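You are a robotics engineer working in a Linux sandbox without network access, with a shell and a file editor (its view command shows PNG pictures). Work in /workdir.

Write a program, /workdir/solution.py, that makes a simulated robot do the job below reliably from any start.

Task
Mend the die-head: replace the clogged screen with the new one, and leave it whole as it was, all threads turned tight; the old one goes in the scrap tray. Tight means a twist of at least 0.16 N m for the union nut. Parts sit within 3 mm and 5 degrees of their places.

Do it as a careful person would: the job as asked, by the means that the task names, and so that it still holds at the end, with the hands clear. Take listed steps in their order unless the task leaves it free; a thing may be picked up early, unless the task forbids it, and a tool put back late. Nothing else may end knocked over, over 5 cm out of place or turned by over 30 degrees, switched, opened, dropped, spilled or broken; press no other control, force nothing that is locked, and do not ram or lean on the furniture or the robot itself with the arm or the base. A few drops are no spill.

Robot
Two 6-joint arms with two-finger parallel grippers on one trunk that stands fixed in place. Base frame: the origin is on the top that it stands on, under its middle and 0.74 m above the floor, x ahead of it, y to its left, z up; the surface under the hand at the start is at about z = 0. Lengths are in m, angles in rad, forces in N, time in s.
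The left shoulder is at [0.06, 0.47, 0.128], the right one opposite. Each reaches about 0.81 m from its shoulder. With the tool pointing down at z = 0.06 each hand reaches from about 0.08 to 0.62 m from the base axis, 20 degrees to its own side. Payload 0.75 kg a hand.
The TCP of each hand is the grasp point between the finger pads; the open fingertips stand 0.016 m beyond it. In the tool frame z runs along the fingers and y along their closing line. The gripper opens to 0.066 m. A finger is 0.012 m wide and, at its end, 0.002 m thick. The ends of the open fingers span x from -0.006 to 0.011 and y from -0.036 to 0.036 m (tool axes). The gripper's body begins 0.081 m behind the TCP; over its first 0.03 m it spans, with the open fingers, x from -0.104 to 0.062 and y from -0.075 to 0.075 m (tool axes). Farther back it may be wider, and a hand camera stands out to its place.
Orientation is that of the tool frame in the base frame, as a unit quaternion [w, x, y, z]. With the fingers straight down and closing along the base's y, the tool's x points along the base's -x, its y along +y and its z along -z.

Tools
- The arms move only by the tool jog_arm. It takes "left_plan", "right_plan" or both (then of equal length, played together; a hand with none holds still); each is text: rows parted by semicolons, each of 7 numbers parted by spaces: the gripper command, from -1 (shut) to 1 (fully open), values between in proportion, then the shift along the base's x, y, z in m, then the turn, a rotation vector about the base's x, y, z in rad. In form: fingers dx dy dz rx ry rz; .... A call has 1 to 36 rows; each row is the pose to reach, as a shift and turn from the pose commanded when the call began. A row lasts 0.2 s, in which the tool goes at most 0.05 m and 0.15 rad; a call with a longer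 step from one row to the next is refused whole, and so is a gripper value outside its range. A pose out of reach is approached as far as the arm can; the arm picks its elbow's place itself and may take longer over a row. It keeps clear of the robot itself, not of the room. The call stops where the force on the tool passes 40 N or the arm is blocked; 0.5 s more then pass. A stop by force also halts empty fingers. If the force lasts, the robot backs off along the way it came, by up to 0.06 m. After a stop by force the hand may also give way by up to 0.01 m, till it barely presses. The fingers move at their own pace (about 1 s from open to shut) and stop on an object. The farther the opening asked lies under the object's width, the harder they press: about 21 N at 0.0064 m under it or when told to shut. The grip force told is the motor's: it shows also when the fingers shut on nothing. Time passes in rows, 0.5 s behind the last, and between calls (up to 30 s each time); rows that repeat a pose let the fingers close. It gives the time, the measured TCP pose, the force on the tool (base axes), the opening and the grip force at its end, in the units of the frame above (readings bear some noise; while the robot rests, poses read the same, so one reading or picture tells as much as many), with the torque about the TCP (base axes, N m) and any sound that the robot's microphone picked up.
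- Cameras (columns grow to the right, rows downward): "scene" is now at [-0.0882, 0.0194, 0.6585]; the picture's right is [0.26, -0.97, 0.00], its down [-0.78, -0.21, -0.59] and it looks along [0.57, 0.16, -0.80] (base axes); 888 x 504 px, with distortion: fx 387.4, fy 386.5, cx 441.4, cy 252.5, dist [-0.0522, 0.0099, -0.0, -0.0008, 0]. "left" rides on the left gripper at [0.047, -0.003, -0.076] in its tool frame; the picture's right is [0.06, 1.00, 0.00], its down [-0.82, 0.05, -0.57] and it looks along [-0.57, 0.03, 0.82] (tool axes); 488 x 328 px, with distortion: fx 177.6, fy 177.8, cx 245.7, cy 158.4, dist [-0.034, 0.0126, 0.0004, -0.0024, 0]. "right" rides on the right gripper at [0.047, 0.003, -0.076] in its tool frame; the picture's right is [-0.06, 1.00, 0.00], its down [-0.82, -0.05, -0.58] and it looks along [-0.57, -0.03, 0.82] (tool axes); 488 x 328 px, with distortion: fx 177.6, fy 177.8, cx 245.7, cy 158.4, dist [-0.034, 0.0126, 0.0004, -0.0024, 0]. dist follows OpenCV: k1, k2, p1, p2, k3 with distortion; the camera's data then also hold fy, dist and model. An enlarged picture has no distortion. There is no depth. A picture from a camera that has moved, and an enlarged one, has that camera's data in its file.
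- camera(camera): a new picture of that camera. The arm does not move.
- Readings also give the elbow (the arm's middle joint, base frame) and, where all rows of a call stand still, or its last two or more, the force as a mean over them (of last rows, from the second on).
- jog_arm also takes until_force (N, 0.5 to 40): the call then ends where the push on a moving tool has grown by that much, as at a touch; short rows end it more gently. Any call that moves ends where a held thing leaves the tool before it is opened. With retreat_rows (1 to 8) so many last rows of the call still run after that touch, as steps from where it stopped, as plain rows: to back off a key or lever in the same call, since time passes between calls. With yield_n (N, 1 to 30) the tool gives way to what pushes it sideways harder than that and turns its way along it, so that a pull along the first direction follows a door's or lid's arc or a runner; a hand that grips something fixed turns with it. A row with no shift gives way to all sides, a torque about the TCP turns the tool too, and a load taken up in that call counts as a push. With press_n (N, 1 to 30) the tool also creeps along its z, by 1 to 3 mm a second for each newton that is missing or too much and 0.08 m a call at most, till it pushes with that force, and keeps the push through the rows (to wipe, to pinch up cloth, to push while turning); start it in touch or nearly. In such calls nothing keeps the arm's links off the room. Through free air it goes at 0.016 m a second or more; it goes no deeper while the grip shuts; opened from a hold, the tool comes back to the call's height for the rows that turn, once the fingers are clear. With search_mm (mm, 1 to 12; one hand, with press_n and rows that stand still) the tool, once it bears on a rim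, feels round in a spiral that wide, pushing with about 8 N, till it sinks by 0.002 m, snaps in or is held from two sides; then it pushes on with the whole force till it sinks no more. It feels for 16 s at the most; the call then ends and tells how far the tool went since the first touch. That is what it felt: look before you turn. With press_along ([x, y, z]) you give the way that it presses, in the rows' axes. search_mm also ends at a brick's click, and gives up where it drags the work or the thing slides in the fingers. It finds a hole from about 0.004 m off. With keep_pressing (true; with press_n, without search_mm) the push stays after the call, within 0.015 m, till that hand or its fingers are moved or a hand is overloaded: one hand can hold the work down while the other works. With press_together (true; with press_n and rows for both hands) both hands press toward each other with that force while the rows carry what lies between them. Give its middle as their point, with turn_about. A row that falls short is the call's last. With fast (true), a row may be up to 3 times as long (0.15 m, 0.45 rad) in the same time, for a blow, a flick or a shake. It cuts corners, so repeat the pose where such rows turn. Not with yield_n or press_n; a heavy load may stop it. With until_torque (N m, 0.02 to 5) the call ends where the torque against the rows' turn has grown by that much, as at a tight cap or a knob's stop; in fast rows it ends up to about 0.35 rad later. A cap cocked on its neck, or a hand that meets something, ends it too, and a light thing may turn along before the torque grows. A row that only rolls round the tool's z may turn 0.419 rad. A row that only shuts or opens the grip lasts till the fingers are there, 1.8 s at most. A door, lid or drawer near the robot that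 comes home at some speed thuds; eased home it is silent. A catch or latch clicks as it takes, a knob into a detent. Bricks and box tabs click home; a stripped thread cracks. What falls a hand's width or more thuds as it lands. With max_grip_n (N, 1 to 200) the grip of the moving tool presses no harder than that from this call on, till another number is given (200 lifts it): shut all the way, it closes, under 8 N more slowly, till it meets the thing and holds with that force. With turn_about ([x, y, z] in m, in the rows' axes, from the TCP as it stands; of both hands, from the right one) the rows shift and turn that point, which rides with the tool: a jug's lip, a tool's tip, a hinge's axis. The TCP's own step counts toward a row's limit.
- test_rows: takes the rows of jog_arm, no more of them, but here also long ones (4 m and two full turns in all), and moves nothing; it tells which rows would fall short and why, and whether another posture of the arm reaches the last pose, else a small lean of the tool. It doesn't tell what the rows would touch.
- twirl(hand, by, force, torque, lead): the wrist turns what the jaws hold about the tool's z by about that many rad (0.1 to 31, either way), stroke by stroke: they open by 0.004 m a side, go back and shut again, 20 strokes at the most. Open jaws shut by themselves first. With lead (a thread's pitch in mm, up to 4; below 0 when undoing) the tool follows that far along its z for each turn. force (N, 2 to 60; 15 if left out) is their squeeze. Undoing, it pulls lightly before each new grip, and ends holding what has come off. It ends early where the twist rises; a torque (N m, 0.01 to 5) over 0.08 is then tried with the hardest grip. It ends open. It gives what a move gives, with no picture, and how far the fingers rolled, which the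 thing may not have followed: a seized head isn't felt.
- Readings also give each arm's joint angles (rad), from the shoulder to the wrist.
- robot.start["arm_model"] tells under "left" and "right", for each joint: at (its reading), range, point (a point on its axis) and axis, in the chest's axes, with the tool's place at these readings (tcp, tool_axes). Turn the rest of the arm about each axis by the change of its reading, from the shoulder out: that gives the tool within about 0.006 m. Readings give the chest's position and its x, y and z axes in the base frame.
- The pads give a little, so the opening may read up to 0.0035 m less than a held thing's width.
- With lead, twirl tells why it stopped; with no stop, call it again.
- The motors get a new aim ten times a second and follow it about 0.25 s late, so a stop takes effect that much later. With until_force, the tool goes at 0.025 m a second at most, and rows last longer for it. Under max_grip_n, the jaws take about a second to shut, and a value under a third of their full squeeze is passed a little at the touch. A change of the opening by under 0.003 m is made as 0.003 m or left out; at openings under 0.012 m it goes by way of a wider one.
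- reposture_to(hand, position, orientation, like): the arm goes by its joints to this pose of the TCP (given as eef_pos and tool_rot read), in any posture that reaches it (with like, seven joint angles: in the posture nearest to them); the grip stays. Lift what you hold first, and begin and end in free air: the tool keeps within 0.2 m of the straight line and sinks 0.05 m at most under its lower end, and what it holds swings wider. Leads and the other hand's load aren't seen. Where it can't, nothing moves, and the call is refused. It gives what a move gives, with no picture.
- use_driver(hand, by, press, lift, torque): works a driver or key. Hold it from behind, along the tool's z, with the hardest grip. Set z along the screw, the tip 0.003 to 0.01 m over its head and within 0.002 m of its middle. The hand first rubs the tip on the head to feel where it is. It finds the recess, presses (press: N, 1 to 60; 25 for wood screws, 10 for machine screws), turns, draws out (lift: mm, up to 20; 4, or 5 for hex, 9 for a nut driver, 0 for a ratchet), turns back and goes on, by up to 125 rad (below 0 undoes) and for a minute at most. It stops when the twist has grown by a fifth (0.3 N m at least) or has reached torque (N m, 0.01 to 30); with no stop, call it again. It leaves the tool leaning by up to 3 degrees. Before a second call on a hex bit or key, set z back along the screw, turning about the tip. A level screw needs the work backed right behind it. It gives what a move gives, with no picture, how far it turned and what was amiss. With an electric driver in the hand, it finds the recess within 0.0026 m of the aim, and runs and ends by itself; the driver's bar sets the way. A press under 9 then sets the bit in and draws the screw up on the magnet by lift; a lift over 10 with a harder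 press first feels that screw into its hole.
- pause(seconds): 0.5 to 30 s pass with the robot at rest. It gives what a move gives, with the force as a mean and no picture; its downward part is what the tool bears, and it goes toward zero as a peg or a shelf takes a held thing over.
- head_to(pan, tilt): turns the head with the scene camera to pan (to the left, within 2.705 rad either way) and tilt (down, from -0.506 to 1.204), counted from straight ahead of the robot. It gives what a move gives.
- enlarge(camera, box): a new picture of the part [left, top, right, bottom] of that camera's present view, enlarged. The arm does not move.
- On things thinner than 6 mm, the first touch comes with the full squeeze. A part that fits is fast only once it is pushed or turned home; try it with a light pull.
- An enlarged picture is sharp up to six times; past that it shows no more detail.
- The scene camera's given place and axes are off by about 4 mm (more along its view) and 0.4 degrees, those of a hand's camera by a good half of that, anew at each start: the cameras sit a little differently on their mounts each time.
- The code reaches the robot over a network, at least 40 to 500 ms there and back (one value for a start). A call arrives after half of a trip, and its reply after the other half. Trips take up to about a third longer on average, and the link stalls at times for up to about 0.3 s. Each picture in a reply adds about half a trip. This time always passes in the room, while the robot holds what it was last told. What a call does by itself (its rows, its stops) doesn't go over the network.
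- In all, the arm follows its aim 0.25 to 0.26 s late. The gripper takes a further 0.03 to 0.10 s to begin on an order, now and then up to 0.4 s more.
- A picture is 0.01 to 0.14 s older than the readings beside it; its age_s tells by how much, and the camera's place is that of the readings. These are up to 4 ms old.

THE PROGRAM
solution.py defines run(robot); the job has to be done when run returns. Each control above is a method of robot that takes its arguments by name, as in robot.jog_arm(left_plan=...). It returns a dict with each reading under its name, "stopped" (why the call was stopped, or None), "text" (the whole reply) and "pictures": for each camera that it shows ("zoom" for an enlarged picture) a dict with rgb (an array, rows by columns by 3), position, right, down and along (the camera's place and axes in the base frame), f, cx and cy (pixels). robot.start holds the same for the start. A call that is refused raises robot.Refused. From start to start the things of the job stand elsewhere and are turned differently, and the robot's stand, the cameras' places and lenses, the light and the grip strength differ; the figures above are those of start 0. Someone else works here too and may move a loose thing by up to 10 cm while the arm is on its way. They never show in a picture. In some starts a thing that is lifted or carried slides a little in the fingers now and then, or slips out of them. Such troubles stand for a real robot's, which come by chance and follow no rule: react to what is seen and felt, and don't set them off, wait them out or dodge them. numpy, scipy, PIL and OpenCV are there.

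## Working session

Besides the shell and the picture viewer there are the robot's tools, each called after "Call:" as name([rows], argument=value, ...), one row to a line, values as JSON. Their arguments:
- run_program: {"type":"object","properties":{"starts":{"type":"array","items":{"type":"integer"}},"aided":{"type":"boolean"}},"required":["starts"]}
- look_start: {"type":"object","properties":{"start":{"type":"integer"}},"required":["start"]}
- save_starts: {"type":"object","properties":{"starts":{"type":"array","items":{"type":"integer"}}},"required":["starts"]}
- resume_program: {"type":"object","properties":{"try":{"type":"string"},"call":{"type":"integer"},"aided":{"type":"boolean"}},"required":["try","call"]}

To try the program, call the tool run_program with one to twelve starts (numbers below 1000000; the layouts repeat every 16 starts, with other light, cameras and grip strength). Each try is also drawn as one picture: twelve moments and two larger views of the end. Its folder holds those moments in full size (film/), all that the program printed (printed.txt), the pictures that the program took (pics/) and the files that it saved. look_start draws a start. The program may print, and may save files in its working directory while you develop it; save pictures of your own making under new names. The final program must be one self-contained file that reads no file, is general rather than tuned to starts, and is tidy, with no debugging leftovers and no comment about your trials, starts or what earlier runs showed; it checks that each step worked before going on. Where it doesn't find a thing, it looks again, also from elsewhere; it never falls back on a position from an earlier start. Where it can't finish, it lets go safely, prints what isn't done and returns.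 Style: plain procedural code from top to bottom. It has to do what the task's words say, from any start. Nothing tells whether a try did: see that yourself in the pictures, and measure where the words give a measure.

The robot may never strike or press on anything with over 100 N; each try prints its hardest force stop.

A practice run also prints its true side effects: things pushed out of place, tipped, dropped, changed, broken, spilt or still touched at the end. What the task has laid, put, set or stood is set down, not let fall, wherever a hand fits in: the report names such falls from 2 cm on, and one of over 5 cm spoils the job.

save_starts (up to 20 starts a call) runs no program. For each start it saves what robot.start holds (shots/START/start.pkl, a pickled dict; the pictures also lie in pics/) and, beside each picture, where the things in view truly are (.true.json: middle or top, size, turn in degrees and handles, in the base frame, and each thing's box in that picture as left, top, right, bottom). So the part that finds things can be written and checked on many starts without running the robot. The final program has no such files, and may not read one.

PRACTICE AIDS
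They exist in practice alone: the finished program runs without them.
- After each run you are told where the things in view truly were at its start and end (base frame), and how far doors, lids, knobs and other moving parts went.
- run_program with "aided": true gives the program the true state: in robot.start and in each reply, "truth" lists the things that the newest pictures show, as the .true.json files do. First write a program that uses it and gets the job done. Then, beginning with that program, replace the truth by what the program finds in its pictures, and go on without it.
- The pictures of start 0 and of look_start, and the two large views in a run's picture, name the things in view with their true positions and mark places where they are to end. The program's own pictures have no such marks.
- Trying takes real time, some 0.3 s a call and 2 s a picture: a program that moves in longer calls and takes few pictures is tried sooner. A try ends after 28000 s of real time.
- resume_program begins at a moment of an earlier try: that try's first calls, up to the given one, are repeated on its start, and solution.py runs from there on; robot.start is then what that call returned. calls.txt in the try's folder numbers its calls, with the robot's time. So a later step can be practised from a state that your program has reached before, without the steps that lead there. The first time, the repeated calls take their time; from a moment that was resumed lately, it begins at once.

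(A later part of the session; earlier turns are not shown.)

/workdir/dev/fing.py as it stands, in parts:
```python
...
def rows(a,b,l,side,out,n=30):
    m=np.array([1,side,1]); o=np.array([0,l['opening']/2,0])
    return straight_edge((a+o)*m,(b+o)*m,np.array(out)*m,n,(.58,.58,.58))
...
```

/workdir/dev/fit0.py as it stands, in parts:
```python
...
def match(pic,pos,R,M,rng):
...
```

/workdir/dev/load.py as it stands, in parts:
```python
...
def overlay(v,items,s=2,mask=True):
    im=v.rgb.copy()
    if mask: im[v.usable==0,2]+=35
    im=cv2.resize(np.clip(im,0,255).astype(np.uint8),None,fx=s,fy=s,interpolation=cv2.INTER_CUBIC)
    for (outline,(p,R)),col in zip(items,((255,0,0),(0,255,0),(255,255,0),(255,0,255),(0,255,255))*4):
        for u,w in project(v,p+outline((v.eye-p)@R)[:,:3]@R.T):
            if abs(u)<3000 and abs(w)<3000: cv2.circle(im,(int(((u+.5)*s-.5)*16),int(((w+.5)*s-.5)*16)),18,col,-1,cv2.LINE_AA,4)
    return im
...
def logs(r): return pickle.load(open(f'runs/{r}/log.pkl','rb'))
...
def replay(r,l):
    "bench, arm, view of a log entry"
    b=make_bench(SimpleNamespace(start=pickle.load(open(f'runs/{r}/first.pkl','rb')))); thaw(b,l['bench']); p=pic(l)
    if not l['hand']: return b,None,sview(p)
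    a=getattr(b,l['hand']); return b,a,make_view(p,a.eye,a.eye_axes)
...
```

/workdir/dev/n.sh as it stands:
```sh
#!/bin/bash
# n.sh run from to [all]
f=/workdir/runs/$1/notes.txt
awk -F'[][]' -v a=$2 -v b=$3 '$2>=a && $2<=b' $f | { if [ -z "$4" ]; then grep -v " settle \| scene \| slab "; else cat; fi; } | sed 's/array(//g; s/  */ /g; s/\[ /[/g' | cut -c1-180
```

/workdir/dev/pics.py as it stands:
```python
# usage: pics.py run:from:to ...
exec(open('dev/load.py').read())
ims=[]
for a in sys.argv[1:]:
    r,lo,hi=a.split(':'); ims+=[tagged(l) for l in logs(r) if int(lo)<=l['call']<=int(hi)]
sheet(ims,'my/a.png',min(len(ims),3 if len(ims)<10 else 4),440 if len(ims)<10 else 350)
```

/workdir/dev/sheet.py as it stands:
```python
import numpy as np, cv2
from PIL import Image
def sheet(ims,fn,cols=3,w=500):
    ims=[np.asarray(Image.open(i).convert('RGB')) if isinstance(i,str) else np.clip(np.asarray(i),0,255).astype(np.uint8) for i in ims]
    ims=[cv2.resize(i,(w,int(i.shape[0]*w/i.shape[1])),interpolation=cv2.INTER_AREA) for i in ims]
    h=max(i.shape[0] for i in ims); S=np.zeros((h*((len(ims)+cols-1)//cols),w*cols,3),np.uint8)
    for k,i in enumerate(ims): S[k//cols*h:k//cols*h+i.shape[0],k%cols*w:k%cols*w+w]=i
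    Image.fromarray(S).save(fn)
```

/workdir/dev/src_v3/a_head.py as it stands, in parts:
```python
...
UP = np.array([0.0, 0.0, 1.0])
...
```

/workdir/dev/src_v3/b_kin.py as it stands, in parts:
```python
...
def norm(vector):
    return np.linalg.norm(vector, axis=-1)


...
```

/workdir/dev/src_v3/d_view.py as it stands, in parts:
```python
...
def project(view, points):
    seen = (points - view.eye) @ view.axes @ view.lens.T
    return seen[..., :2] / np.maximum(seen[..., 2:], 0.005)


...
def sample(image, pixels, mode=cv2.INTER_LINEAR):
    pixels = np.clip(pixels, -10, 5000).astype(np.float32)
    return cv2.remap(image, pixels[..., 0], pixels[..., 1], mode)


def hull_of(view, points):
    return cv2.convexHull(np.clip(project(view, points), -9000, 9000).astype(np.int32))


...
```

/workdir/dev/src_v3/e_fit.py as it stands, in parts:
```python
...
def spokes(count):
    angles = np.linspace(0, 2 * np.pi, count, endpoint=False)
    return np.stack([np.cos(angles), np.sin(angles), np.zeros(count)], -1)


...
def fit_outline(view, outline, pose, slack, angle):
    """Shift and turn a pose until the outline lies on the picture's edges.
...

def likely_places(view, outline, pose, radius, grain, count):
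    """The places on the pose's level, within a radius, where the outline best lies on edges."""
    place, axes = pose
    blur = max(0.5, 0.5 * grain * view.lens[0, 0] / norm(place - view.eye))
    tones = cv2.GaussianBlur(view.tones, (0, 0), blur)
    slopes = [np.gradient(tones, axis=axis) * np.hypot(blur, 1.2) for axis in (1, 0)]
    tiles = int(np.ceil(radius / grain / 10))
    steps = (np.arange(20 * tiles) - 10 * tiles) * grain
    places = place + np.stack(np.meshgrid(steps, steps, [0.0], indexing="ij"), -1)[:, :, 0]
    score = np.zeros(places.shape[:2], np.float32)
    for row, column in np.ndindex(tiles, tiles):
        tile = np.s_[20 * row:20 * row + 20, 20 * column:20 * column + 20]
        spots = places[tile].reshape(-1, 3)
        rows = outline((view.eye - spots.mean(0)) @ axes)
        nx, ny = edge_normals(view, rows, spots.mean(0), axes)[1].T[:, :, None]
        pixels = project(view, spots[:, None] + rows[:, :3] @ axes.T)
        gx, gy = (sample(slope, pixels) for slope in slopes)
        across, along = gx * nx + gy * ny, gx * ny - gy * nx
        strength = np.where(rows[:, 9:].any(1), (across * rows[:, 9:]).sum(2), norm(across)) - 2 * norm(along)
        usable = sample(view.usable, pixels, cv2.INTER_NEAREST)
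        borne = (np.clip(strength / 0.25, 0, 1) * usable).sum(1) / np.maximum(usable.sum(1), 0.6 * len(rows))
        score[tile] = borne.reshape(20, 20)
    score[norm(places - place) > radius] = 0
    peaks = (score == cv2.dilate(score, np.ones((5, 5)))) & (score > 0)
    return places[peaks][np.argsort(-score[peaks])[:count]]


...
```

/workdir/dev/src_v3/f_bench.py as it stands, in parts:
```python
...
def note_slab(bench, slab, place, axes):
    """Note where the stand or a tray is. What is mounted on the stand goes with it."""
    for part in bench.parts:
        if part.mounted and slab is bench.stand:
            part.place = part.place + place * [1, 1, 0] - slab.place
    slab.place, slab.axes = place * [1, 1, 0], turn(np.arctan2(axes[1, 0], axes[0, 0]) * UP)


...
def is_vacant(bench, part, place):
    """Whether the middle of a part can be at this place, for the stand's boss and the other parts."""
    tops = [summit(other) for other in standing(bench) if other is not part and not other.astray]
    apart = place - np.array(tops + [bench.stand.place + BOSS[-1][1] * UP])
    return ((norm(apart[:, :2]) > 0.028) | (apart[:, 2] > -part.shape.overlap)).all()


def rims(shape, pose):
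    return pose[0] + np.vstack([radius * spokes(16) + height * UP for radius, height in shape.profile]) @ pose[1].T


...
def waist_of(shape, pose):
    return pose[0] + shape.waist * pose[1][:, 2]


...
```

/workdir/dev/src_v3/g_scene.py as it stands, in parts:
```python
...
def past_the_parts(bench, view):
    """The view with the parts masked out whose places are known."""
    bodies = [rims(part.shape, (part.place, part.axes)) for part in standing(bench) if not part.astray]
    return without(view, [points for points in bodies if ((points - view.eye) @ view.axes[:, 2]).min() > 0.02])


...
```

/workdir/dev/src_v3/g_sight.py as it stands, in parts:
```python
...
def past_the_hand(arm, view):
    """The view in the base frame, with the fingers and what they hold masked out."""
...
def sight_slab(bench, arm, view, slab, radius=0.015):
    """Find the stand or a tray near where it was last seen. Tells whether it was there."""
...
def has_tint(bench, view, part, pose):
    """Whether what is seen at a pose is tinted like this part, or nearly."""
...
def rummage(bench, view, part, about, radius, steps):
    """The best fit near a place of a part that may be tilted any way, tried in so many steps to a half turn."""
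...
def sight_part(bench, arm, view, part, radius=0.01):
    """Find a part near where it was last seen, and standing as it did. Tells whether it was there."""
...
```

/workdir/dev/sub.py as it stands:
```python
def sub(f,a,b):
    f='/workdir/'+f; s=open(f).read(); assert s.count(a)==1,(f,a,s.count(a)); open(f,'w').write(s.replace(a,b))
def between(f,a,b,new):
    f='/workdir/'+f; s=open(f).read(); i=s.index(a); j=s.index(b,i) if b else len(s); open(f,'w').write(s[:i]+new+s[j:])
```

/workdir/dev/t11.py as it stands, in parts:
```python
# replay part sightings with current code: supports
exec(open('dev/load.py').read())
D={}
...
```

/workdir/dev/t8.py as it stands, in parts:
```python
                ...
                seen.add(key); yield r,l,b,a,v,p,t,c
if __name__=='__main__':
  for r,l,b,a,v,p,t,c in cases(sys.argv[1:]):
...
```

```bash
cd /workdir; dev/n.sh 027_start12 284 322 | head -60; python dev/pics.py 027_start12:286:342 && echo ok
```

```text
[284] INJECT strand die [498.8 274.8 96.4]
[285] MISHAP injected strand die
[285] truth [('strand die', [0.516, 0.354, 0.022], 142.0, 76)]
[285] ===== take_apart 2 t 575.5
[291] travel left [308.3 546.8 220. ] bow 0.00 top 218 room 25 edge 0
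[296] travel left [472.9 344.4 151.6] bow 0.00 top 212 room 25 edge 0
[298] rummage strand die [500.6 335.9 6. ] ([535.9, 291.8, 31.7]), [-77., -51., -38.])) 0.7
[298] rummage strand die [495.2 256.6 66. ] ([492.4, 260.1, 75.1]), [-46., 45., 77.])) 0.46
[299] travel left [493.5 291.9 151.6] bow 0.00 top 152 room 25 edge 0
[301] rummage strand die [519.7 281.2 9.9] ([537.6, 286.6, 31.9]), [-77., -50., -39.])) 0.69
[301] part strand die [537.6 288.2 33.7] [-44.3 -28.7] rise 4.0 [0. 0.3 0. ] 0.69
[302] travel left [469. 269.5 139.6] bow 0.00 top 152 room 25 edge 0
[304] rummage breaker plate [495.2 256.6 6. ] ([517.5, 243.9, 19.6]), [66., -72., 22.])) 0.8
[304] rummage breaker plate [494.3 257.1 50. ] ([493.1, 256.2, 50.3]), [-1., 3., 100.])) 0.55
[305] travel left [499.8 249.7 139.6] bow 0.00 top 139 room 25 edge 0
[307] rummage breaker plate [522.8 238.2 1.2] ([522. , 242.1, 2.7]), [-24., 49., 83.])) 0.35
[307] travel left [308.3 546.8 220. ] bow 0.00 top 217 room 25 edge 0
[310] changes [[419.5 376.3 12. ]
[311] travel left [454.1 266.7 139.6] bow 0.00 top 216 room 25 edge 0
[313] rummage breaker plate [480.1 253.3 6. ] ([518.9, 246.2, 20.8]), [67., -71., 23.])) 0.77
[313] rummage breaker plate [493.6 257.2 50. ] ([492.5, 256.6, 50.5]), [-3., -0., 100.])) 0.54
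[314] travel left [501.4 251.8 139.6] bow 0.00 top 141 room 25 edge 0
[316] rummage breaker plate [524.2 240.6 2.4] ([515.2, 228.1, 26.4]), [-34., 86., -39.])) 0.38
[317] travel left [448.4 308.3 139.6] bow 0.00 top 140 room 25 edge 0
[319] rummage breaker plate [475.3 297.1 6. ] ([522.6, 240.1, 21.5]), [89., -33., 31.])) 0.9
[319] rummage breaker plate [495.2 256.1 50. ] ([493.4, 256.9, 51.2]), [-2., 2., 100.])) 0.59
[320] travel left [507.2 248.6 139.6] bow 0.00 top 141 room 25 edge 0
[322] rummage breaker plate [529.7 237.4 3.4] ([546.3, 215.3, 29.4]), [-47., 72., -52.])) 0.54
[322] part breaker plate [544. 214.4 36.1] [-26.8 41.1] rise 5.6 [-0. 0.2 0. ] 0.52
ok
```

View /workdir/my/a.png

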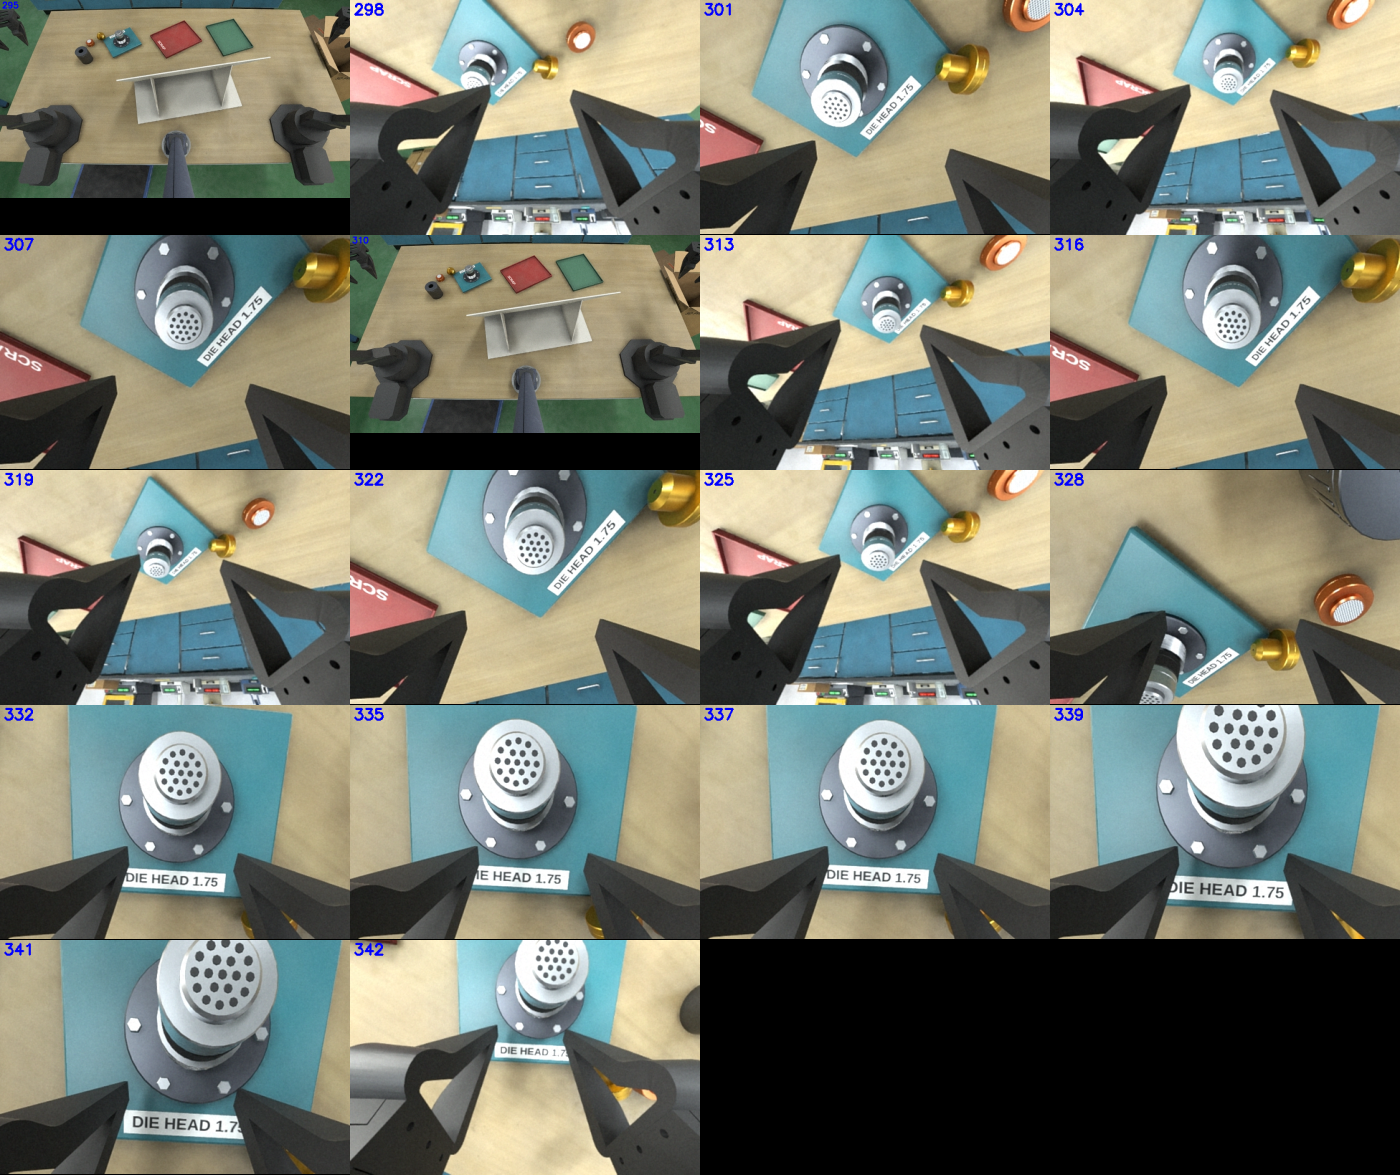

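```bash
cd /workdir
cat > dev/t12.py <<'EOF'
# collect rummage candidates from logs -> my/cands.pkl
exec(open('dev/load.py').read())
import re
from multiprocessing import Pool
jobs=[]
for f in sorted(sum((glob.glob(f'runs/{p}*/notes.txt') for p in sys.argv[2:]),[])):
    r=f.split('/')[1]
    for line in open(f):
        m=re.match(r'\[(\d+)\] rummage (\w+ \w+) \[([^\]]*)\]',line)
        if m: jobs.append((r,int(m[1]),m[2],np.array(m[3].split(),float)/1000))
print(len(jobs))
CACHE={}
def work(job):
    global likeliest
    r,call,name,about=job
    if r not in CACHE: CACHE.clear(); CACHE[r]={l['call']:l for l in logs(r)}
    l=CACHE[r].get(call)
    if l is None: return None
    try: b,a,v=replay(r,l)
    except Exception as e: return None
    part=next(p for p in b.parts if p.name==name); wide=v.lens[0,0]<200
    if norm((about-b.stand.place)[:2])<.09 and wide: sight_slab(b,a,v,b.stand,.03)
    v=past_the_hand(a,v); got=[]
    likeliest=lambda b_,v_,p_,fits:(got.append(fits),(None,0))[1]
    seat=wide and about[2]>.02
    if wide and not seat: v=past_the_parts(b,v)
    rummage(b,v,part,about,.016 if seat else .09 if wide else .02,6 if wide else 12)
    fits=sorted(got[0],key=lambda f:-f[1])[:40]
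    return dict(r=r,call=call,name=name,about=about,wide=wide,seat=seat,fits=fits,eye=v.eye,axes=v.axes,usable=np.packbits(v.usable),l=l,stand=(b.stand.place,b.stand.axes))
if __name__=='__main__':
    with Pool(2) as p: out=[o for o in p.map(work,jobs,8) if o]
    pickle.dump(out,open(sys.argv[1],'wb')); print(len(out))
EOF
time OMP_NUM_THREADS=1 python dev/t12.py my/cands.pkl 025 026 027
```

```text
655
Still running in the background as job /tmp/bash_jobs.1000/4f38cab6e6a3 (pid 6673).
```

```bash
cd /workdir; cat /tmp/bash_jobs.1000/4f38cab6e6a3/{stdout,stderr,rc} 2>&1 | tail; ls -la my/cands.pkl 2>&1; ps aux | grep t12 | head -4
```

```text
655
cat: /tmp/bash_jobs.1000/4f38cab6e6a3/rc: No such file or directory
ls: cannot access 'my/cands.pkl': No such file or directory
agent     6705  0.0  0.0   4320  2640 ?        S    12:45   0:00 grep t12
```

```bash
cd /workdir; cat > dev/t13.py <<'EOF'
# features of the collected candidates
exec(open('dev/load.py').read())
def silhouette(view, shape, pose):
    cover = np.zeros_like(view.usable)
    circles = rims(shape, pose).reshape(len(shape.profile), -1, 3)
    for pair in zip(circles, circles[1:]):
        cv2.fillConvexPoly(cover, hull_of(view, np.vstack(pair)), 1)
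    return cover
def stands_out(view, cover, bw, frac=.15):
    size = 3 + 2 * int(frac * np.sqrt(cover.sum()))
    around = cv2.dilate(cover, cv2.getStructuringElement(cv2.MORPH_ELLIPSE, (size, size))) - cover
    inner, outer = (view.tones[(mask & view.usable) > 0] for mask in (cover, around))
    if min(len(inner), len(outer)) < 20: return 0.0
    inner, outer = (each[np.linspace(0, len(each) - 1, 200).astype(int)] for each in (inner, outer))
    both = np.vstack([inner, outer]); both = both - bw[1] * both.mean(1, keepdims=True)
    alike = np.exp(-cdist(both, both, 'sqeuclidean') / (2 * bw[0] ** 2)) - np.eye(400) + 1e-4
    inside = alike[:, :200].sum(1) / alike.sum(1)
    return inside[:200].mean() - inside[200:].mean()
def restore(o):
    b,a,v=replay(o['r'],o['l']); v.eye,v.axes=o['eye'],o['axes']; v.usable=np.unpackbits(o['usable'])[:v.usable.size].reshape(v.usable.shape)
    note_slab(b,b.stand,*o['stand'])
    return b,a,v,next(p for p in b.parts if p.name==o['name'])
def work(o):
    b,a,v,part=restore(o); t=o['l']['truth'].get(o['name']); rows=[]
    for pose,s in o['fits'][:25]:
        c=pose[0]+pose[1][:,2]*part.shape.height/2; cover=silhouette(v,part.shape,pose)
        pts=part.outline((v.eye-pose[0])@pose[1])[:,:3]@pose[1].T+pose[0]
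        rows.append([s,norm((c-t['centre'])[:2]),abs(np.degrees(np.arccos(pose[1][2,2]))-(t.get('tilt') or 0)),is_vacant(b,part,waist_of(part.shape,pose)),has_tint(b,v,part,pose),
            sample(v.usable,project(v,rims(part.shape,pose))[None],cv2.INTER_NEAREST).mean(),sample(v.usable,project(v,pts)[None],cv2.INTER_NEAREST).mean(),rims(part.shape,pose)[:,2].min()]+[stands_out(v,cover,bw) for bw in ((.7,0),(.35,.7),(.2,.85))])
    return np.array(rows).reshape(-1,11)
if __name__=='__main__' and len(sys.argv)>1:
    from multiprocessing import Pool
    C=pickle.load(open('my/cands.pkl','rb'))
    with Pool(2) as p: F=p.map(work,C,8)
    pickle.dump(F,open('my/feats.pkl','wb'))
EOF
cat /tmp/bash_jobs.1000/4f38cab6e6a3/rc 2>&1
```

```text
cat: /tmp/bash_jobs.1000/4f38cab6e6a3/rc: No such file or directory
```

```bash
cd /workdir; cat /tmp/bash_jobs.1000/4f38cab6e6a3/{stdout,stderr,rc} 2>&1 | tail; for r in runs/02[567]*; do echo $r $(grep -c rummage $r/notes.txt); done; dev/n.sh 027_start15 80 106; dev/n.sh 027_start15 300 353
```

```text
655
cat: /tmp/bash_jobs.1000/4f38cab6e6a3/rc: No such file or directory
runs/025_start1 33
runs/025_start13 399
runs/025_start14 26
runs/025_start6 35
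runs/026_start1 0
runs/026_start13 0
runs/026_start6 0
runs/026_start7 0
runs/026_start8 0
runs/026_start9 2
runs/027_start10 74
runs/027_start11 20
runs/027_start12 38
runs/027_start15 28
[80] shut t 182.4 p [431.4 -205.7 31.3] F [-8.9, -4.7, -0.4] open 0.0371 22.1
[80] truth [('new screen', [0.428, -0.21, 0.02], -44.0, 18)]
[82] held [1. -0. 21.2] [19.1 -1. ] 0.7 0.0371
[82] travel right [360.6 -194.3 45.6] bow 0.00 top 53 room 21 edge 80
[83] INJECT new screen [392.1 -200. 31.4]
[84] MISHAP injected new screen
[84] truth [('new screen', [0.347, -0.208, 0.011], -109.0, 180)]
[84] ===== fetch_new_screen 3 t 187.4
[90] travel right [308.4 -546.7 220. ] bow 0.00 top 215 room 25 edge 0
[95] travel right [343. -211.5 89.6] bow 0.00 top 214 room 25 edge 0
[97] rummage new screen [355.1 -200.5 6. ] ([347. , -205.7, 21. ]), [3., -2., -100.])) 0.68
[98] travel right [338. -214.3 79.6] bow 0.00 top 83 room 25 edge 0
[100] rummage new screen [347.2 -205.8 0. ] ([347.7, -205.3, 20.6]), [-2., 1., -100.])) 0.78
[100] part new screen [347.7 -205.2 21.1] [-0.2 0.6] rise 2.4 [1. 0. 0.] 0.78
[100] fallen new screen right room 25 [-49. -42. -76.] [-66. 75. 1.]
[101] travel right [358. -196.3 65.8] bow 0.00 top 78 room 25 edge 0
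[104] no part new screen 0.07664134839412413
[105] no part new screen 0.07852952765736414
[105] MISHAP the new screen is lost from sight
[105] truth [('new screen', [0.387, -0.131, 0.011], -104.0, 180)]
[105] ===== fetch_new_screen 4 t 248.6
[305] travel left [308.4 546.9 220. ] bow 0.00 top 217 room 23 edge 0
[310] travel left [351.9 50.9 89.6] bow 0.00 top 214 room 25 edge 0
[312] rummage new screen [361.3 37.4 6. ] ([393.5, -43.8, 27.5]), [54., 68., -50.])) 0.53
[313] travel left [391.6 -29. 85.3] bow 0.00 top 89 room 25 edge 0
[315] rummage new screen [397.9 -38.4 3.7] ([403.9, -62.8, 22. ]), [58., 79., -19.])) 0.56
[315] part new screen [405.1 -64.8 21.4] [33.3 45.3] rise 6.8 [0. 0. 0.] 0.46
[315] fallen new screen right room 25 [0. -0. -100.] [-81. 59. -0.]
[315] travel left [308.4 546.9 220. ] bow 0.06 top 217 room 25 edge 0
[318] travel right [412.2 -55. 90.9] bow 0.00 top 213 room 25 edge 0
[321] no part new screen 0.25473115172731325
[322] no part new screen 0.3471892879320885
[322] MISHAP the new screen is lost from sight
[322] truth [('new screen', [0.334, 0.045, 0.019], 133.0, 90)]
[322] ===== fetch_new_screen 8 t 812.7
[325] travel right [308.4 -546.7 220. ] bow 0.00 top 217 room 25 edge 0
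[330] travel left [388.9 -39.8 89.4] bow 0.00 top 221 room 25 edge 0
[333] rummage new screen [405.1 -64.8 6. ] ([396.4, -148.3, 16.4]), [-12., -55., 83.])) 0.65
[333] travel left [308.4 546.9 220. ] bow 0.00 top 217 room 25 edge 0
[336] travel right [387.8 -159.8 81.4] bow 0.00 top 213 room 25 edge 0
[338] rummage new screen [395.4 -152.7 6. ] ([405.4, -170.7, 23.7]), [7., 96., 29.])) 0.41
[338] travel right [308.4 -546.7 220. ] bow 0.00 top 215 room 25 edge 0
[341] changes [[317.7 72.7 12. ]
[342] travel left [308.7 86.5 89.6] bow 0.00 top 215 room 21 edge 0
[344] rummage new screen [317.7 72.7 6. ] ([351.6, 27.4, 16.8]), [48., -37., 80.])) 0.59
[345] travel left [349.6 33.3 81.9] bow 0.00 top 89 room 22 edge 0
[347] rummage new screen [355.4 24.5 5.5] ([361.6, 41.2, 22.7]), [65., -50., 57.])) 0.52
[347] part new screen [364.3 50.3 15.5] [37.1 -28.8] rise -5.3 [0. 0. 0.] 0.55
[347] fallen new screen left room 25 [-11. 9. -99.] [61. 79. -0.]
[348] travel left [374.6 42.3 90. ] bow 0.00 top 87 room 17 edge 0
[351] no part new screen 0.37312289347556926
[352] no part new screen 0.32104863220255586
[352] MISHAP the new screen is lost from sight
[352] truth [('new screen', [0.334, 0.045, 0.019], 133.0, 90)]
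[352] ===== fetch_new_screen 9 t 933.3
```

```bash
cd /workdir; python dev/pics.py 027_start15:97:105 027_start15:312:352 && echo ok
```

```text
ok
```

View /workdir/my/a.png

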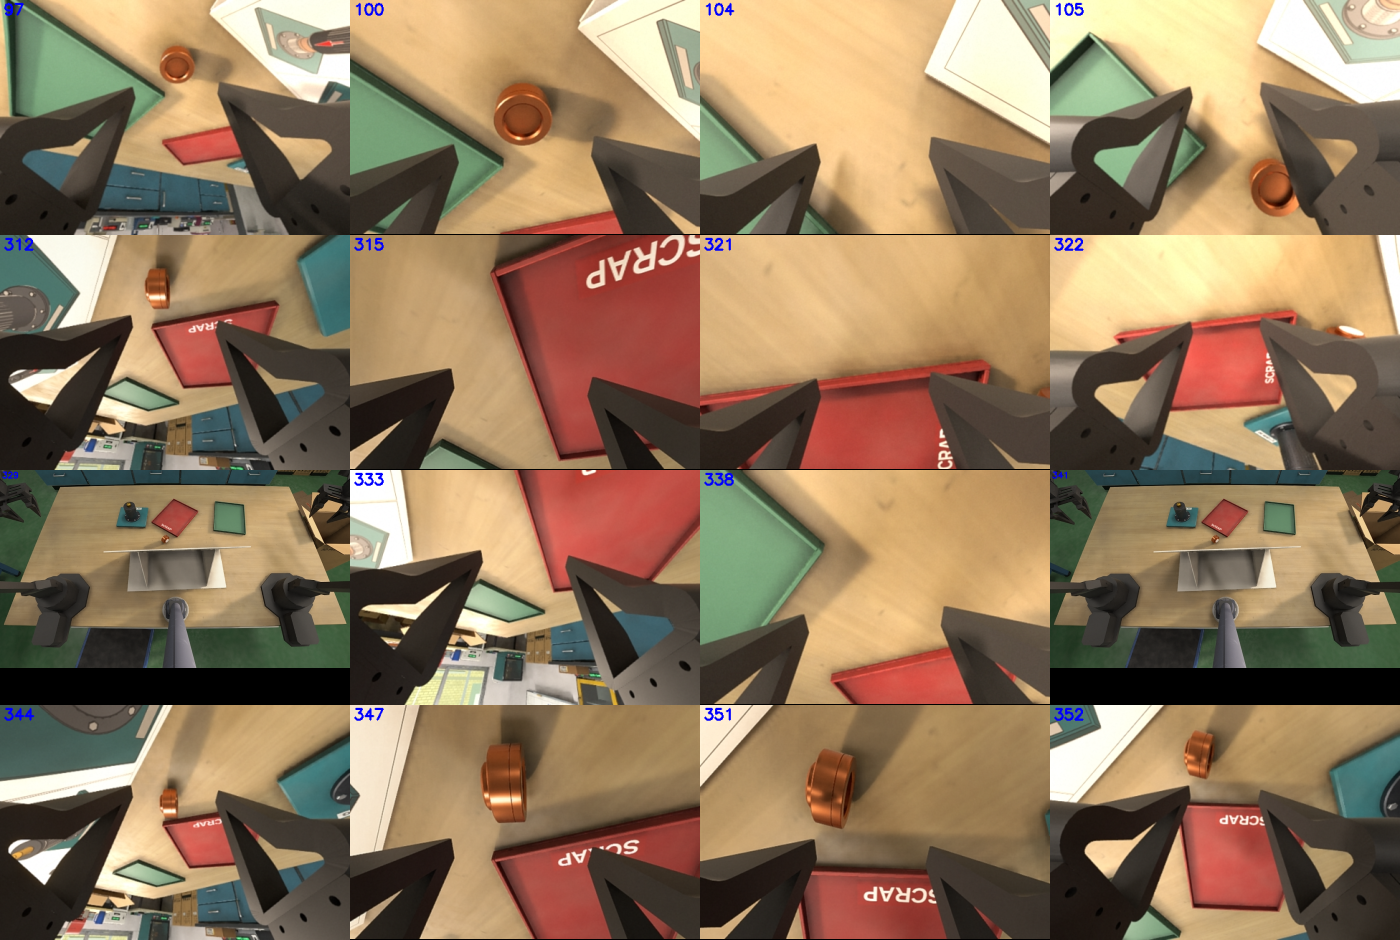

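```bash
cd /workdir; for i in $(seq 55); do [ -f /tmp/bash_jobs.1000/4f38cab6e6a3/rc ] && break; sleep 10; done; cat /tmp/bash_jobs.1000/4f38cab6e6a3/{stdout,stderr,rc} 2>&1 | tail; ls -la my/cands.pkl
```

```text
655
655

real	53m33.413s
user	99m5.491s
sys	5m20.781s
0
-rw-r--r-- 1 agent agent 112049870 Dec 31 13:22 my/cands.pkl
```

```bash
cd /workdir
time OMP_NUM_THREADS=1 timeout 560 python dev/t13.py go
cat > dev/t14.py <<'EOF'
import pickle, numpy as np
np.set_printoptions(precision=2,suppress=True,linewidth=200)
C=pickle.load(open('my/cands.pkl','rb')); F=pickle.load(open('my/feats.pkl','rb'))
for wide in (True,False):
  for name in ('new screen','strand die','breaker plate','clogged screen','union nut'):
    T=[];N=[]
    for o,f in zip(C,F):
        if o['wide']!=wide or o['name']!=name or not len(f): continue
        ok=(f[:,1]<.008)&(f[:,2]<12)&(f[:,3]>0); far=(f[:,1]>.03)&(f[:,3]>0)
        if ok.any(): T.append(f[ok][0])
        if far.any(): g=f[far]; N.append([g[:,0].max()]+[(g[:,k]*g[:,0]*np.minimum(1,g[:,6]/.7)).max() for k in (8,9,10)])
    if not T: T=np.zeros((1,11))
    T=np.array(T);N=np.array(N).reshape(-1,4)
    print('wide' if wide else 'close',name,len(T),len(N))
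    print('   true s',np.percentile(T[:,0],[0,10,50]),*[np.percentile(T[:,k]*T[:,0],[0,10,50]) for k in (8,9,10)])
    if len(N): print('   false s',np.percentile(N[:,0],[50,90,100]),*[np.percentile(N[:,k],[50,90,100]) for k in (1,2,3)])
EOF
python dev/t14.py
```

```text
wide new screen 28 61
   true s [0.38 0.52 0.75] [0.17 0.27 0.59] [0.16 0.26 0.63] [0.17 0.26 0.65]
   false s [0.67 0.81 0.84] [0.18 0.24 0.37] [0.17 0.24 0.38] [0.17 0.26 0.4 ]
wide strand die 13 44
   true s [0.37 0.39 0.65] [0.18 0.19 0.53] [0.17 0.2  0.56] [0.17 0.2  0.57]
   false s [0.55 0.75 0.95] [0.17 0.25 0.48] [0.18 0.27 0.48] [0.19 0.29 0.48]
wide breaker plate 15 15
   true s [0.55 0.57 0.63] [0.25 0.26 0.3 ] [0.27 0.27 0.32] [0.3  0.3  0.36]
   false s [0.87 0.91 0.92] [0.25 0.28 0.32] [0.25 0.27 0.34] [0.25 0.28 0.35]
wide clogged screen 7 18
   true s [0.45 0.47 0.72] [0.13 0.13 0.6 ] [0.15 0.15 0.62] [0.17 0.17 0.63]
   false s [0.66 0.76 0.81] [0.17 0.22 0.28] [0.15 0.2  0.29] [0.16 0.21 0.35]
wide union nut 7 339
   true s [0.49 0.49 0.54] [0.19 0.19 0.2 ] [0.23 0.24 0.25] [0.28 0.29 0.3 ]
   false s [0.71 0.82 1.  ] [0.32 0.48 0.59] [0.35 0.51 0.62] [0.37 0.53 0.64]
close new screen 19 26
   true s [0.53 0.69 0.76] [0.44 0.57 0.65] [0.47 0.63 0.7 ] [0.48 0.64 0.71]
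   false s [0.53 0.59 0.64] [0.11 0.19 0.23] [0.11 0.19 0.21] [0.12 0.19 0.23]
close strand die 12 18
   true s [0.49 0.56 0.77] [0.43 0.48 0.7 ] [0.44 0.51 0.73] [0.44 0.51 0.73]
   false s [0.54 0.69 0.69] [0.14 0.18 0.23] [0.16 0.2  0.23] [0.17 0.21 0.25]
close breaker plate 6 4
   true s [0.81 0.82 0.84] [0.4  0.4  0.41] [0.42 0.42 0.44] [0.46 0.47 0.5 ]
   false s [0.48 0.52 0.53] [0.12 0.13 0.13] [0.12 0.13 0.14] [0.14 0.16 0.17]
close clogged screen 3 8
   true s [0.8 0.8 0.8] [0.62 0.62 0.65] [0.7  0.7  0.71] [0.73 0.73 0.74]
   false s [0.5  0.55 0.56] [0.11 0.14 0.15] [0.12 0.14 0.14] [0.13 0.16 0.17]
close union nut 10 47
   true s [0.35 0.37 0.47] [0.18 0.19 0.28] [0.22 0.22 0.31] [0.23 0.23 0.32]
   false s [0.63 0.71 0.77] [0.24 0.38 0.48] [0.26 0.41 0.5 ] [0.29 0.42 0.51]
real	2m37.088s
user	5m6.400s
sys	0m0.502s
```

```bash
cd /workdir; cat > dev/t15.py <<'EOF'
import sys; sys.argv=sys.argv[:1]
exec(open('dev/t13.py').read())
C=pickle.load(open('my/cands.pkl','rb')); F=pickle.load(open('my/feats.pkl','rb'))
ims=[];sel=[(o,f) for o,f in zip(C,F) if not o['wide'] and o['name']=='union nut' and len(f)]
sel.sort(key=lambda s:-(s[1][:,0]*s[1][:,10]*s[1][:,3]).max())
for o,f in sel[:24:2]:
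    b,a,v,part=restore(o); k=(f[:,0]*f[:,10]*f[:,3]).argmax(); im=overlay(v,[(part.outline,o['fits'][k][0])],1)
    cv2.putText(im,'%s %d s%.2f r%.2f d%.0f'%(o['r'][-7:],o['call'],f[k,0],f[k,10],f[k,1]*1000),(5,20),0,.7,(0,0,255),2); ims.append(im)
sheet(ims,'my/a.png',4,350)
EOF
python dev/t15.py && echo ok
```

```text
ok
```

View /workdir/my/a.png

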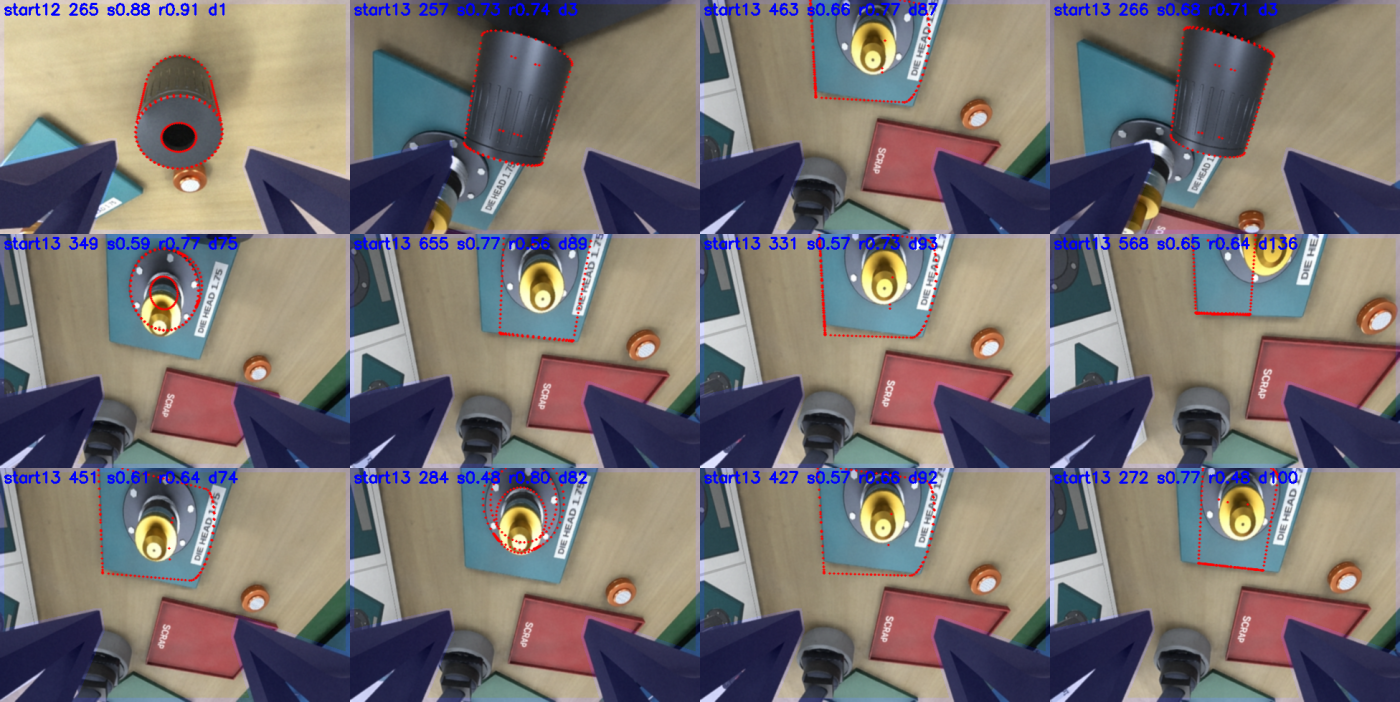

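```bash
cd /workdir; cat > /tmp/e.py <<'EOF'
exec(open('/workdir/dev/sub.py').read())
sub('src/e_fit.py','''def likely_places(view, outline, pose, radius, grain, count):''','''def level_grid(middle, steps):
    return middle + np.stack(np.meshgrid(steps, steps, [0.0]), -1)[:, :, 0]


def best_places(places, score, count):
    peaks = (score == cv2.dilate(score, np.ones((5, 5)))) & (score > 0)
    return places[peaks][np.argsort(-score[peaks])[:count]]


def likely_places(view, outline, pose, radius, grain, count):''')
sub('src/e_fit.py','''    steps = (np.arange(20 * tiles) - 10 * tiles) * grain
    places = place + np.stack(np.meshgrid(steps, steps, [0.0], indexing="ij"), -1)[:, :, 0]
''','''    places = level_grid(place, (np.arange(20 * tiles) - 10 * tiles) * grain)
''')
sub('src/e_fit.py','''    score[norm(places - place) > radius] = 0
    peaks = (score == cv2.dilate(score, np.ones((5, 5)))) & (score > 0)
    return places[peaks][np.argsort(-score[peaks])[:count]]
''','''    return best_places(places, score * (norm(places - place) <= radius), count)
''')
s=open('/workdir/src/e_fit.py').read()
s+='''def contrast(view, inner, outer):
    """How well colours tell each row of inner pixels from the same row of outer ones, from 0 to 1."""
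    pixels = np.hstack([inner, outer])
    tones, usable = sample(view.tones, pixels), sample(view.usable, pixels, cv2.INTER_NEAREST) + 1e-6
    tones -= 0.85 * tones.mean(2, keepdims=True)
    alike = (1 + (norm(tones[:, None] - tones[:, :, None]) / 0.5) ** 2) ** -4 - np.eye(pixels.shape[1])
    within = np.arange(pixels.shape[1]) < inner.shape[1]
    shares = [usable * side / (usable @ side)[:, None] for side in (within, ~within)]
    like_inner, like_outer = (np.einsum("kij,kj->ki", alike, share) for share in shares)
    told = ((shares[0] - shares[1]) * like_inner / (like_inner + like_outer + 1e-12)).sum(1)
    return told * np.minimum(usable[:, within].mean(1) / 0.7, usable[:, ~within].mean(1) / 0.4).clip(0, 1)


def stands_out(view, points):
    """How unlike in colour a body, given by points on it, is to what is around it."""
    pixels = project(view, points)
    middle, ways = pixels.mean(0), spokes(40)[:, :2]
    reach = ((pixels - middle) @ ways.T).max(0)
    border = ways / (ways @ ways.T / reach).max(1, keepdims=True)
    inner = np.vstack([middle + share * (pixels - middle) for share in (0.5, 0.9)])
    outer = np.vstack([middle + share * border for share in (1.08, 1.2, 1.32)])
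    return contrast(view, inner[None], outer[None])[0]


def blobs(view, size, about, radius, count):
    """The places within a radius where a round patch of this size is most unlike what is around it."""
    places = level_grid(about, np.arange(-radius, radius, size / 5))
    rings = [np.vstack([size * share * spokes(14) for share in shares]) @ view.axes.T for shares in ((0.35, 0.7), (1.4, 1.7))]
    score = contrast(view, *(project(view, places.reshape(-1, 1, 3) + ring) for ring in rings))
    return best_places(places, cv2.blur(score.reshape(places.shape[:2]), (3, 3)), count)


'''
open('/workdir/src/e_fit.py','w').write(s)
EOF
python /tmp/e.py
cat > dev/t16.py <<'EOF'
exec(open('dev/load.py').read())
def restore(o):
    b,a,v=replay(o['r'],o['l']); v.eye,v.axes=o['eye'],o['axes']; v.usable=np.unpackbits(o['usable'])[:v.usable.size].reshape(v.usable.shape)
    note_slab(b,b.stand,*o['stand'])
    return b,a,v,next(p for p in b.parts if p.name==o['name'])
C=pickle.load(open('my/cands.pkl','rb'))
if len(sys.argv)>1:
  res={}
  for o in C:
    if not o['wide'] or o['seat']: continue
    t=o['l']['truth'][o['name']]; c=np.array(t['centre'])
    if norm((c-o['about'])[:2])>.085 or c[2]>.05: continue
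    b,a,v,part=restore(o); size=part.shape.profile[0][0]
    vis=sample(v.usable,project(v,c+.012*spokes(8))[None],cv2.INTER_NEAREST).mean()
    if vis<.6: continue
    t0=time.time(); B=blobs(v,size,o['about']+.7*size*UP,.09,12); dt=time.time()-t0
    ray=(c-v.eye)/norm(c-v.eye); d=norm(np.cross(B-v.eye,ray)); k=np.argmax(d<.018) if (d<.018).any() else -1
    res.setdefault(o['name'],[]).append('%d/%.0f'%(k,d[k]*1000) if k>=0 else 'X%s:%d'%(o['r'],o['call']))
  for n in res: print(n,*res[n])
  print(dt)
EOF
python dev/t16.py go
```

```text
new screen 0/9 0/10 0/2 0/12 0/6 0/6 0/5 0/3 0/1 0/3 0/5 0/6 0/7 0/6 0/8 0/7 0/3 0/8 0/8 0/0 0/7 0/8 0/4 0/6 0/3 0/3 0/2 0/4 0/6 1/5 0/5 0/8 0/13 0/10 1/3 0/11 1/3
union nut 2/6 1/8 1/9 2/6 0/5 1/3 0/5 1/8 1/4 0/7 0/12 0/8
clogged screen 0/0 0/1 0/2 0/3 0/2 7/15 10/5 1/12
breaker plate 0/2
strand die 0/8 0/11 0/6 0/2 0/7 0/6 0/7 0/8 0/10 0/6 0/5 0/6 0/4 0/2 0/5 0/4
0.31430745124816895
```

```bash
cd /workdir; cat > dev/t17.py <<'EOF'
# worth of the ordinary sightings
exec(open('dev/load.py').read())
import re
from multiprocessing import Pool
def work(r):
    global likeliest
    L={l['call']:l for l in logs(r)}; out=[]
    for line in open(f'runs/{r}/notes.txt'):
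        m=re.match(r'\[(\d+)\]\s+part (\w+ \w+) ',line)
        if not m or int(m[1]) not in L: continue
        l=L[int(m[1])]; b,a,v=replay(r,l); part=next(p for p in b.parts if p.name==m[2])
        if part.place is None or not sight_part(b,a,v,part,.045 if v.lens[0,0]<200 else .01): continue
        w=past_the_hand(a,v); pose=part.place,part.axes
        s=fit_outline(w,part.outline,pose,[1e-4]*6,.005)[1]
        out.append((r,l['call'],m[2],part.mounted,v.lens[0,0]<200,s,stands_out(w,rims(part.shape,pose)),has_tint(b,w,part,pose)))
    return out
if __name__=='__main__':
    with Pool(2) as p: R=sum(p.map(work,[f.split('/')[1] for pre in sys.argv[1:] for f in sorted(glob.glob(f'runs/{pre}*/notes.txt'))],1),[])
    np.set_printoptions(precision=2)
    for key in sorted({x[2:5] for x in R}):
        X=[x for x in R if x[2:5]==key]; A=np.array([x[5:] for x in X],float)
        print(key,len(X),'s',np.percentile(A[:,0],[0,10,50]),'out',np.percentile(A[:,1],[0,10,50]),'prod',np.percentile(A[:,0]*A[:,1],[0,10,50]),'tint %.2f'%A[:,2].mean(),X[(A[:,0]*A[:,1]).argmin()][:2])
EOF
time OMP_NUM_THREADS=1 timeout 570 python dev/t17.py 026
```

```text
('breaker plate', False, np.False_) 20 s [0.73 0.75 0.78] out [0.95 0.95 0.96] prod [0.71 0.72 0.75] tint 1.00 ('026_start9', 242)
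('breaker plate', False, np.True_) 7 s [0.69 0.7  0.74] out [0.97 0.98 0.99] prod [0.68 0.69 0.72] tint 1.00 ('026_start6', 329)
('breaker plate', True, np.False_) 19 s [0.76 0.78 0.83] out [0.34 0.37 0.43] prod [0.27 0.3  0.36] tint 1.00 ('026_start1', 209)
('breaker plate', True, np.True_) 6 s [0.67 0.67 0.72] out [0.51 0.51 0.6 ] prod [0.34 0.35 0.44] tint 1.00 ('026_start1', 205)
('clogged screen', False, np.False_) 6 s [0.77 0.77 0.8 ] out [1. 1. 1.] prod [0.76 0.77 0.8 ] tint 1.00 ('026_start7', 253)
('clogged screen', True, np.False_) 12 s [0.73 0.75 0.79] out [0.78 0.79 0.83] prod [0.57 0.6  0.66] tint 1.00 ('026_start9', 248)
('clogged screen', True, np.True_) 7 s [0.67 0.67 0.72] out [0.81 0.83 0.85] prod [0.56 0.58 0.61] tint 0.86 ('026_start8', 234)
('new screen', False, np.False_) 59 s [0.64 0.7  0.74] out [0.94 0.95 0.98] prod [0.62 0.68 0.72] tint 1.00 ('026_start8', 259)
('new screen', False, np.True_) 17 s [0.57 0.65 0.75] out [0.88 0.93 0.97] prod [0.54 0.61 0.69] tint 0.94 ('026_start7', 13)
('new screen', True, np.False_) 6 s [0.76 0.77 0.79] out [0.7  0.71 0.75] prod [0.55 0.56 0.59] tint 1.00 ('026_start1', 275)
('strand die', False, np.False_) 18 s [0.81 0.83 0.84] out [0.98 0.99 0.99] prod [0.8  0.82 0.83] tint 1.00 ('026_start7', 313)
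('strand die', False, np.True_) 6 s [0.74 0.75 0.8 ] out [0.98 0.99 1.  ] prod [0.73 0.74 0.79] tint 1.00 ('026_start8', 309)
('strand die', True, np.False_) 24 s [0.79 0.82 0.85] out [0.99 0.99 1.  ] prod [0.79 0.82 0.85] tint 1.00 ('026_start13', 160)
('strand die', True, np.True_) 6 s [0.76 0.77 0.79] out [0.94 0.97 1.  ] prod [0.72 0.74 0.79] tint 1.00 ('026_start1', 182)
('union nut', False, np.False_) 18 s [0.76 0.77 0.83] out [0.92 0.94 0.96] prod [0.73 0.74 0.78] tint 1.00 ('026_start13', 319)
('union nut', False, np.True_) 7 s [0.81 0.81 0.89] out [0.94 0.95 0.97] prod [0.77 0.77 0.86] tint 1.00 ('026_start7', 350)
('union nut', True, np.False_) 280 s [0.63 0.7  0.74] out [0.53 0.56 0.6 ] prod [0.36 0.41 0.44] tint 1.00 ('026_start9', 99)
('union nut', True, np.True_) 18 s [0.7  0.72 0.78] out [0.58 0.62 0.66] prod [0.41 0.45 0.51] tint 1.00 ('026_start7', 62)
real	0m50.368s
user	1m34.731s
sys	0m3.068s
```

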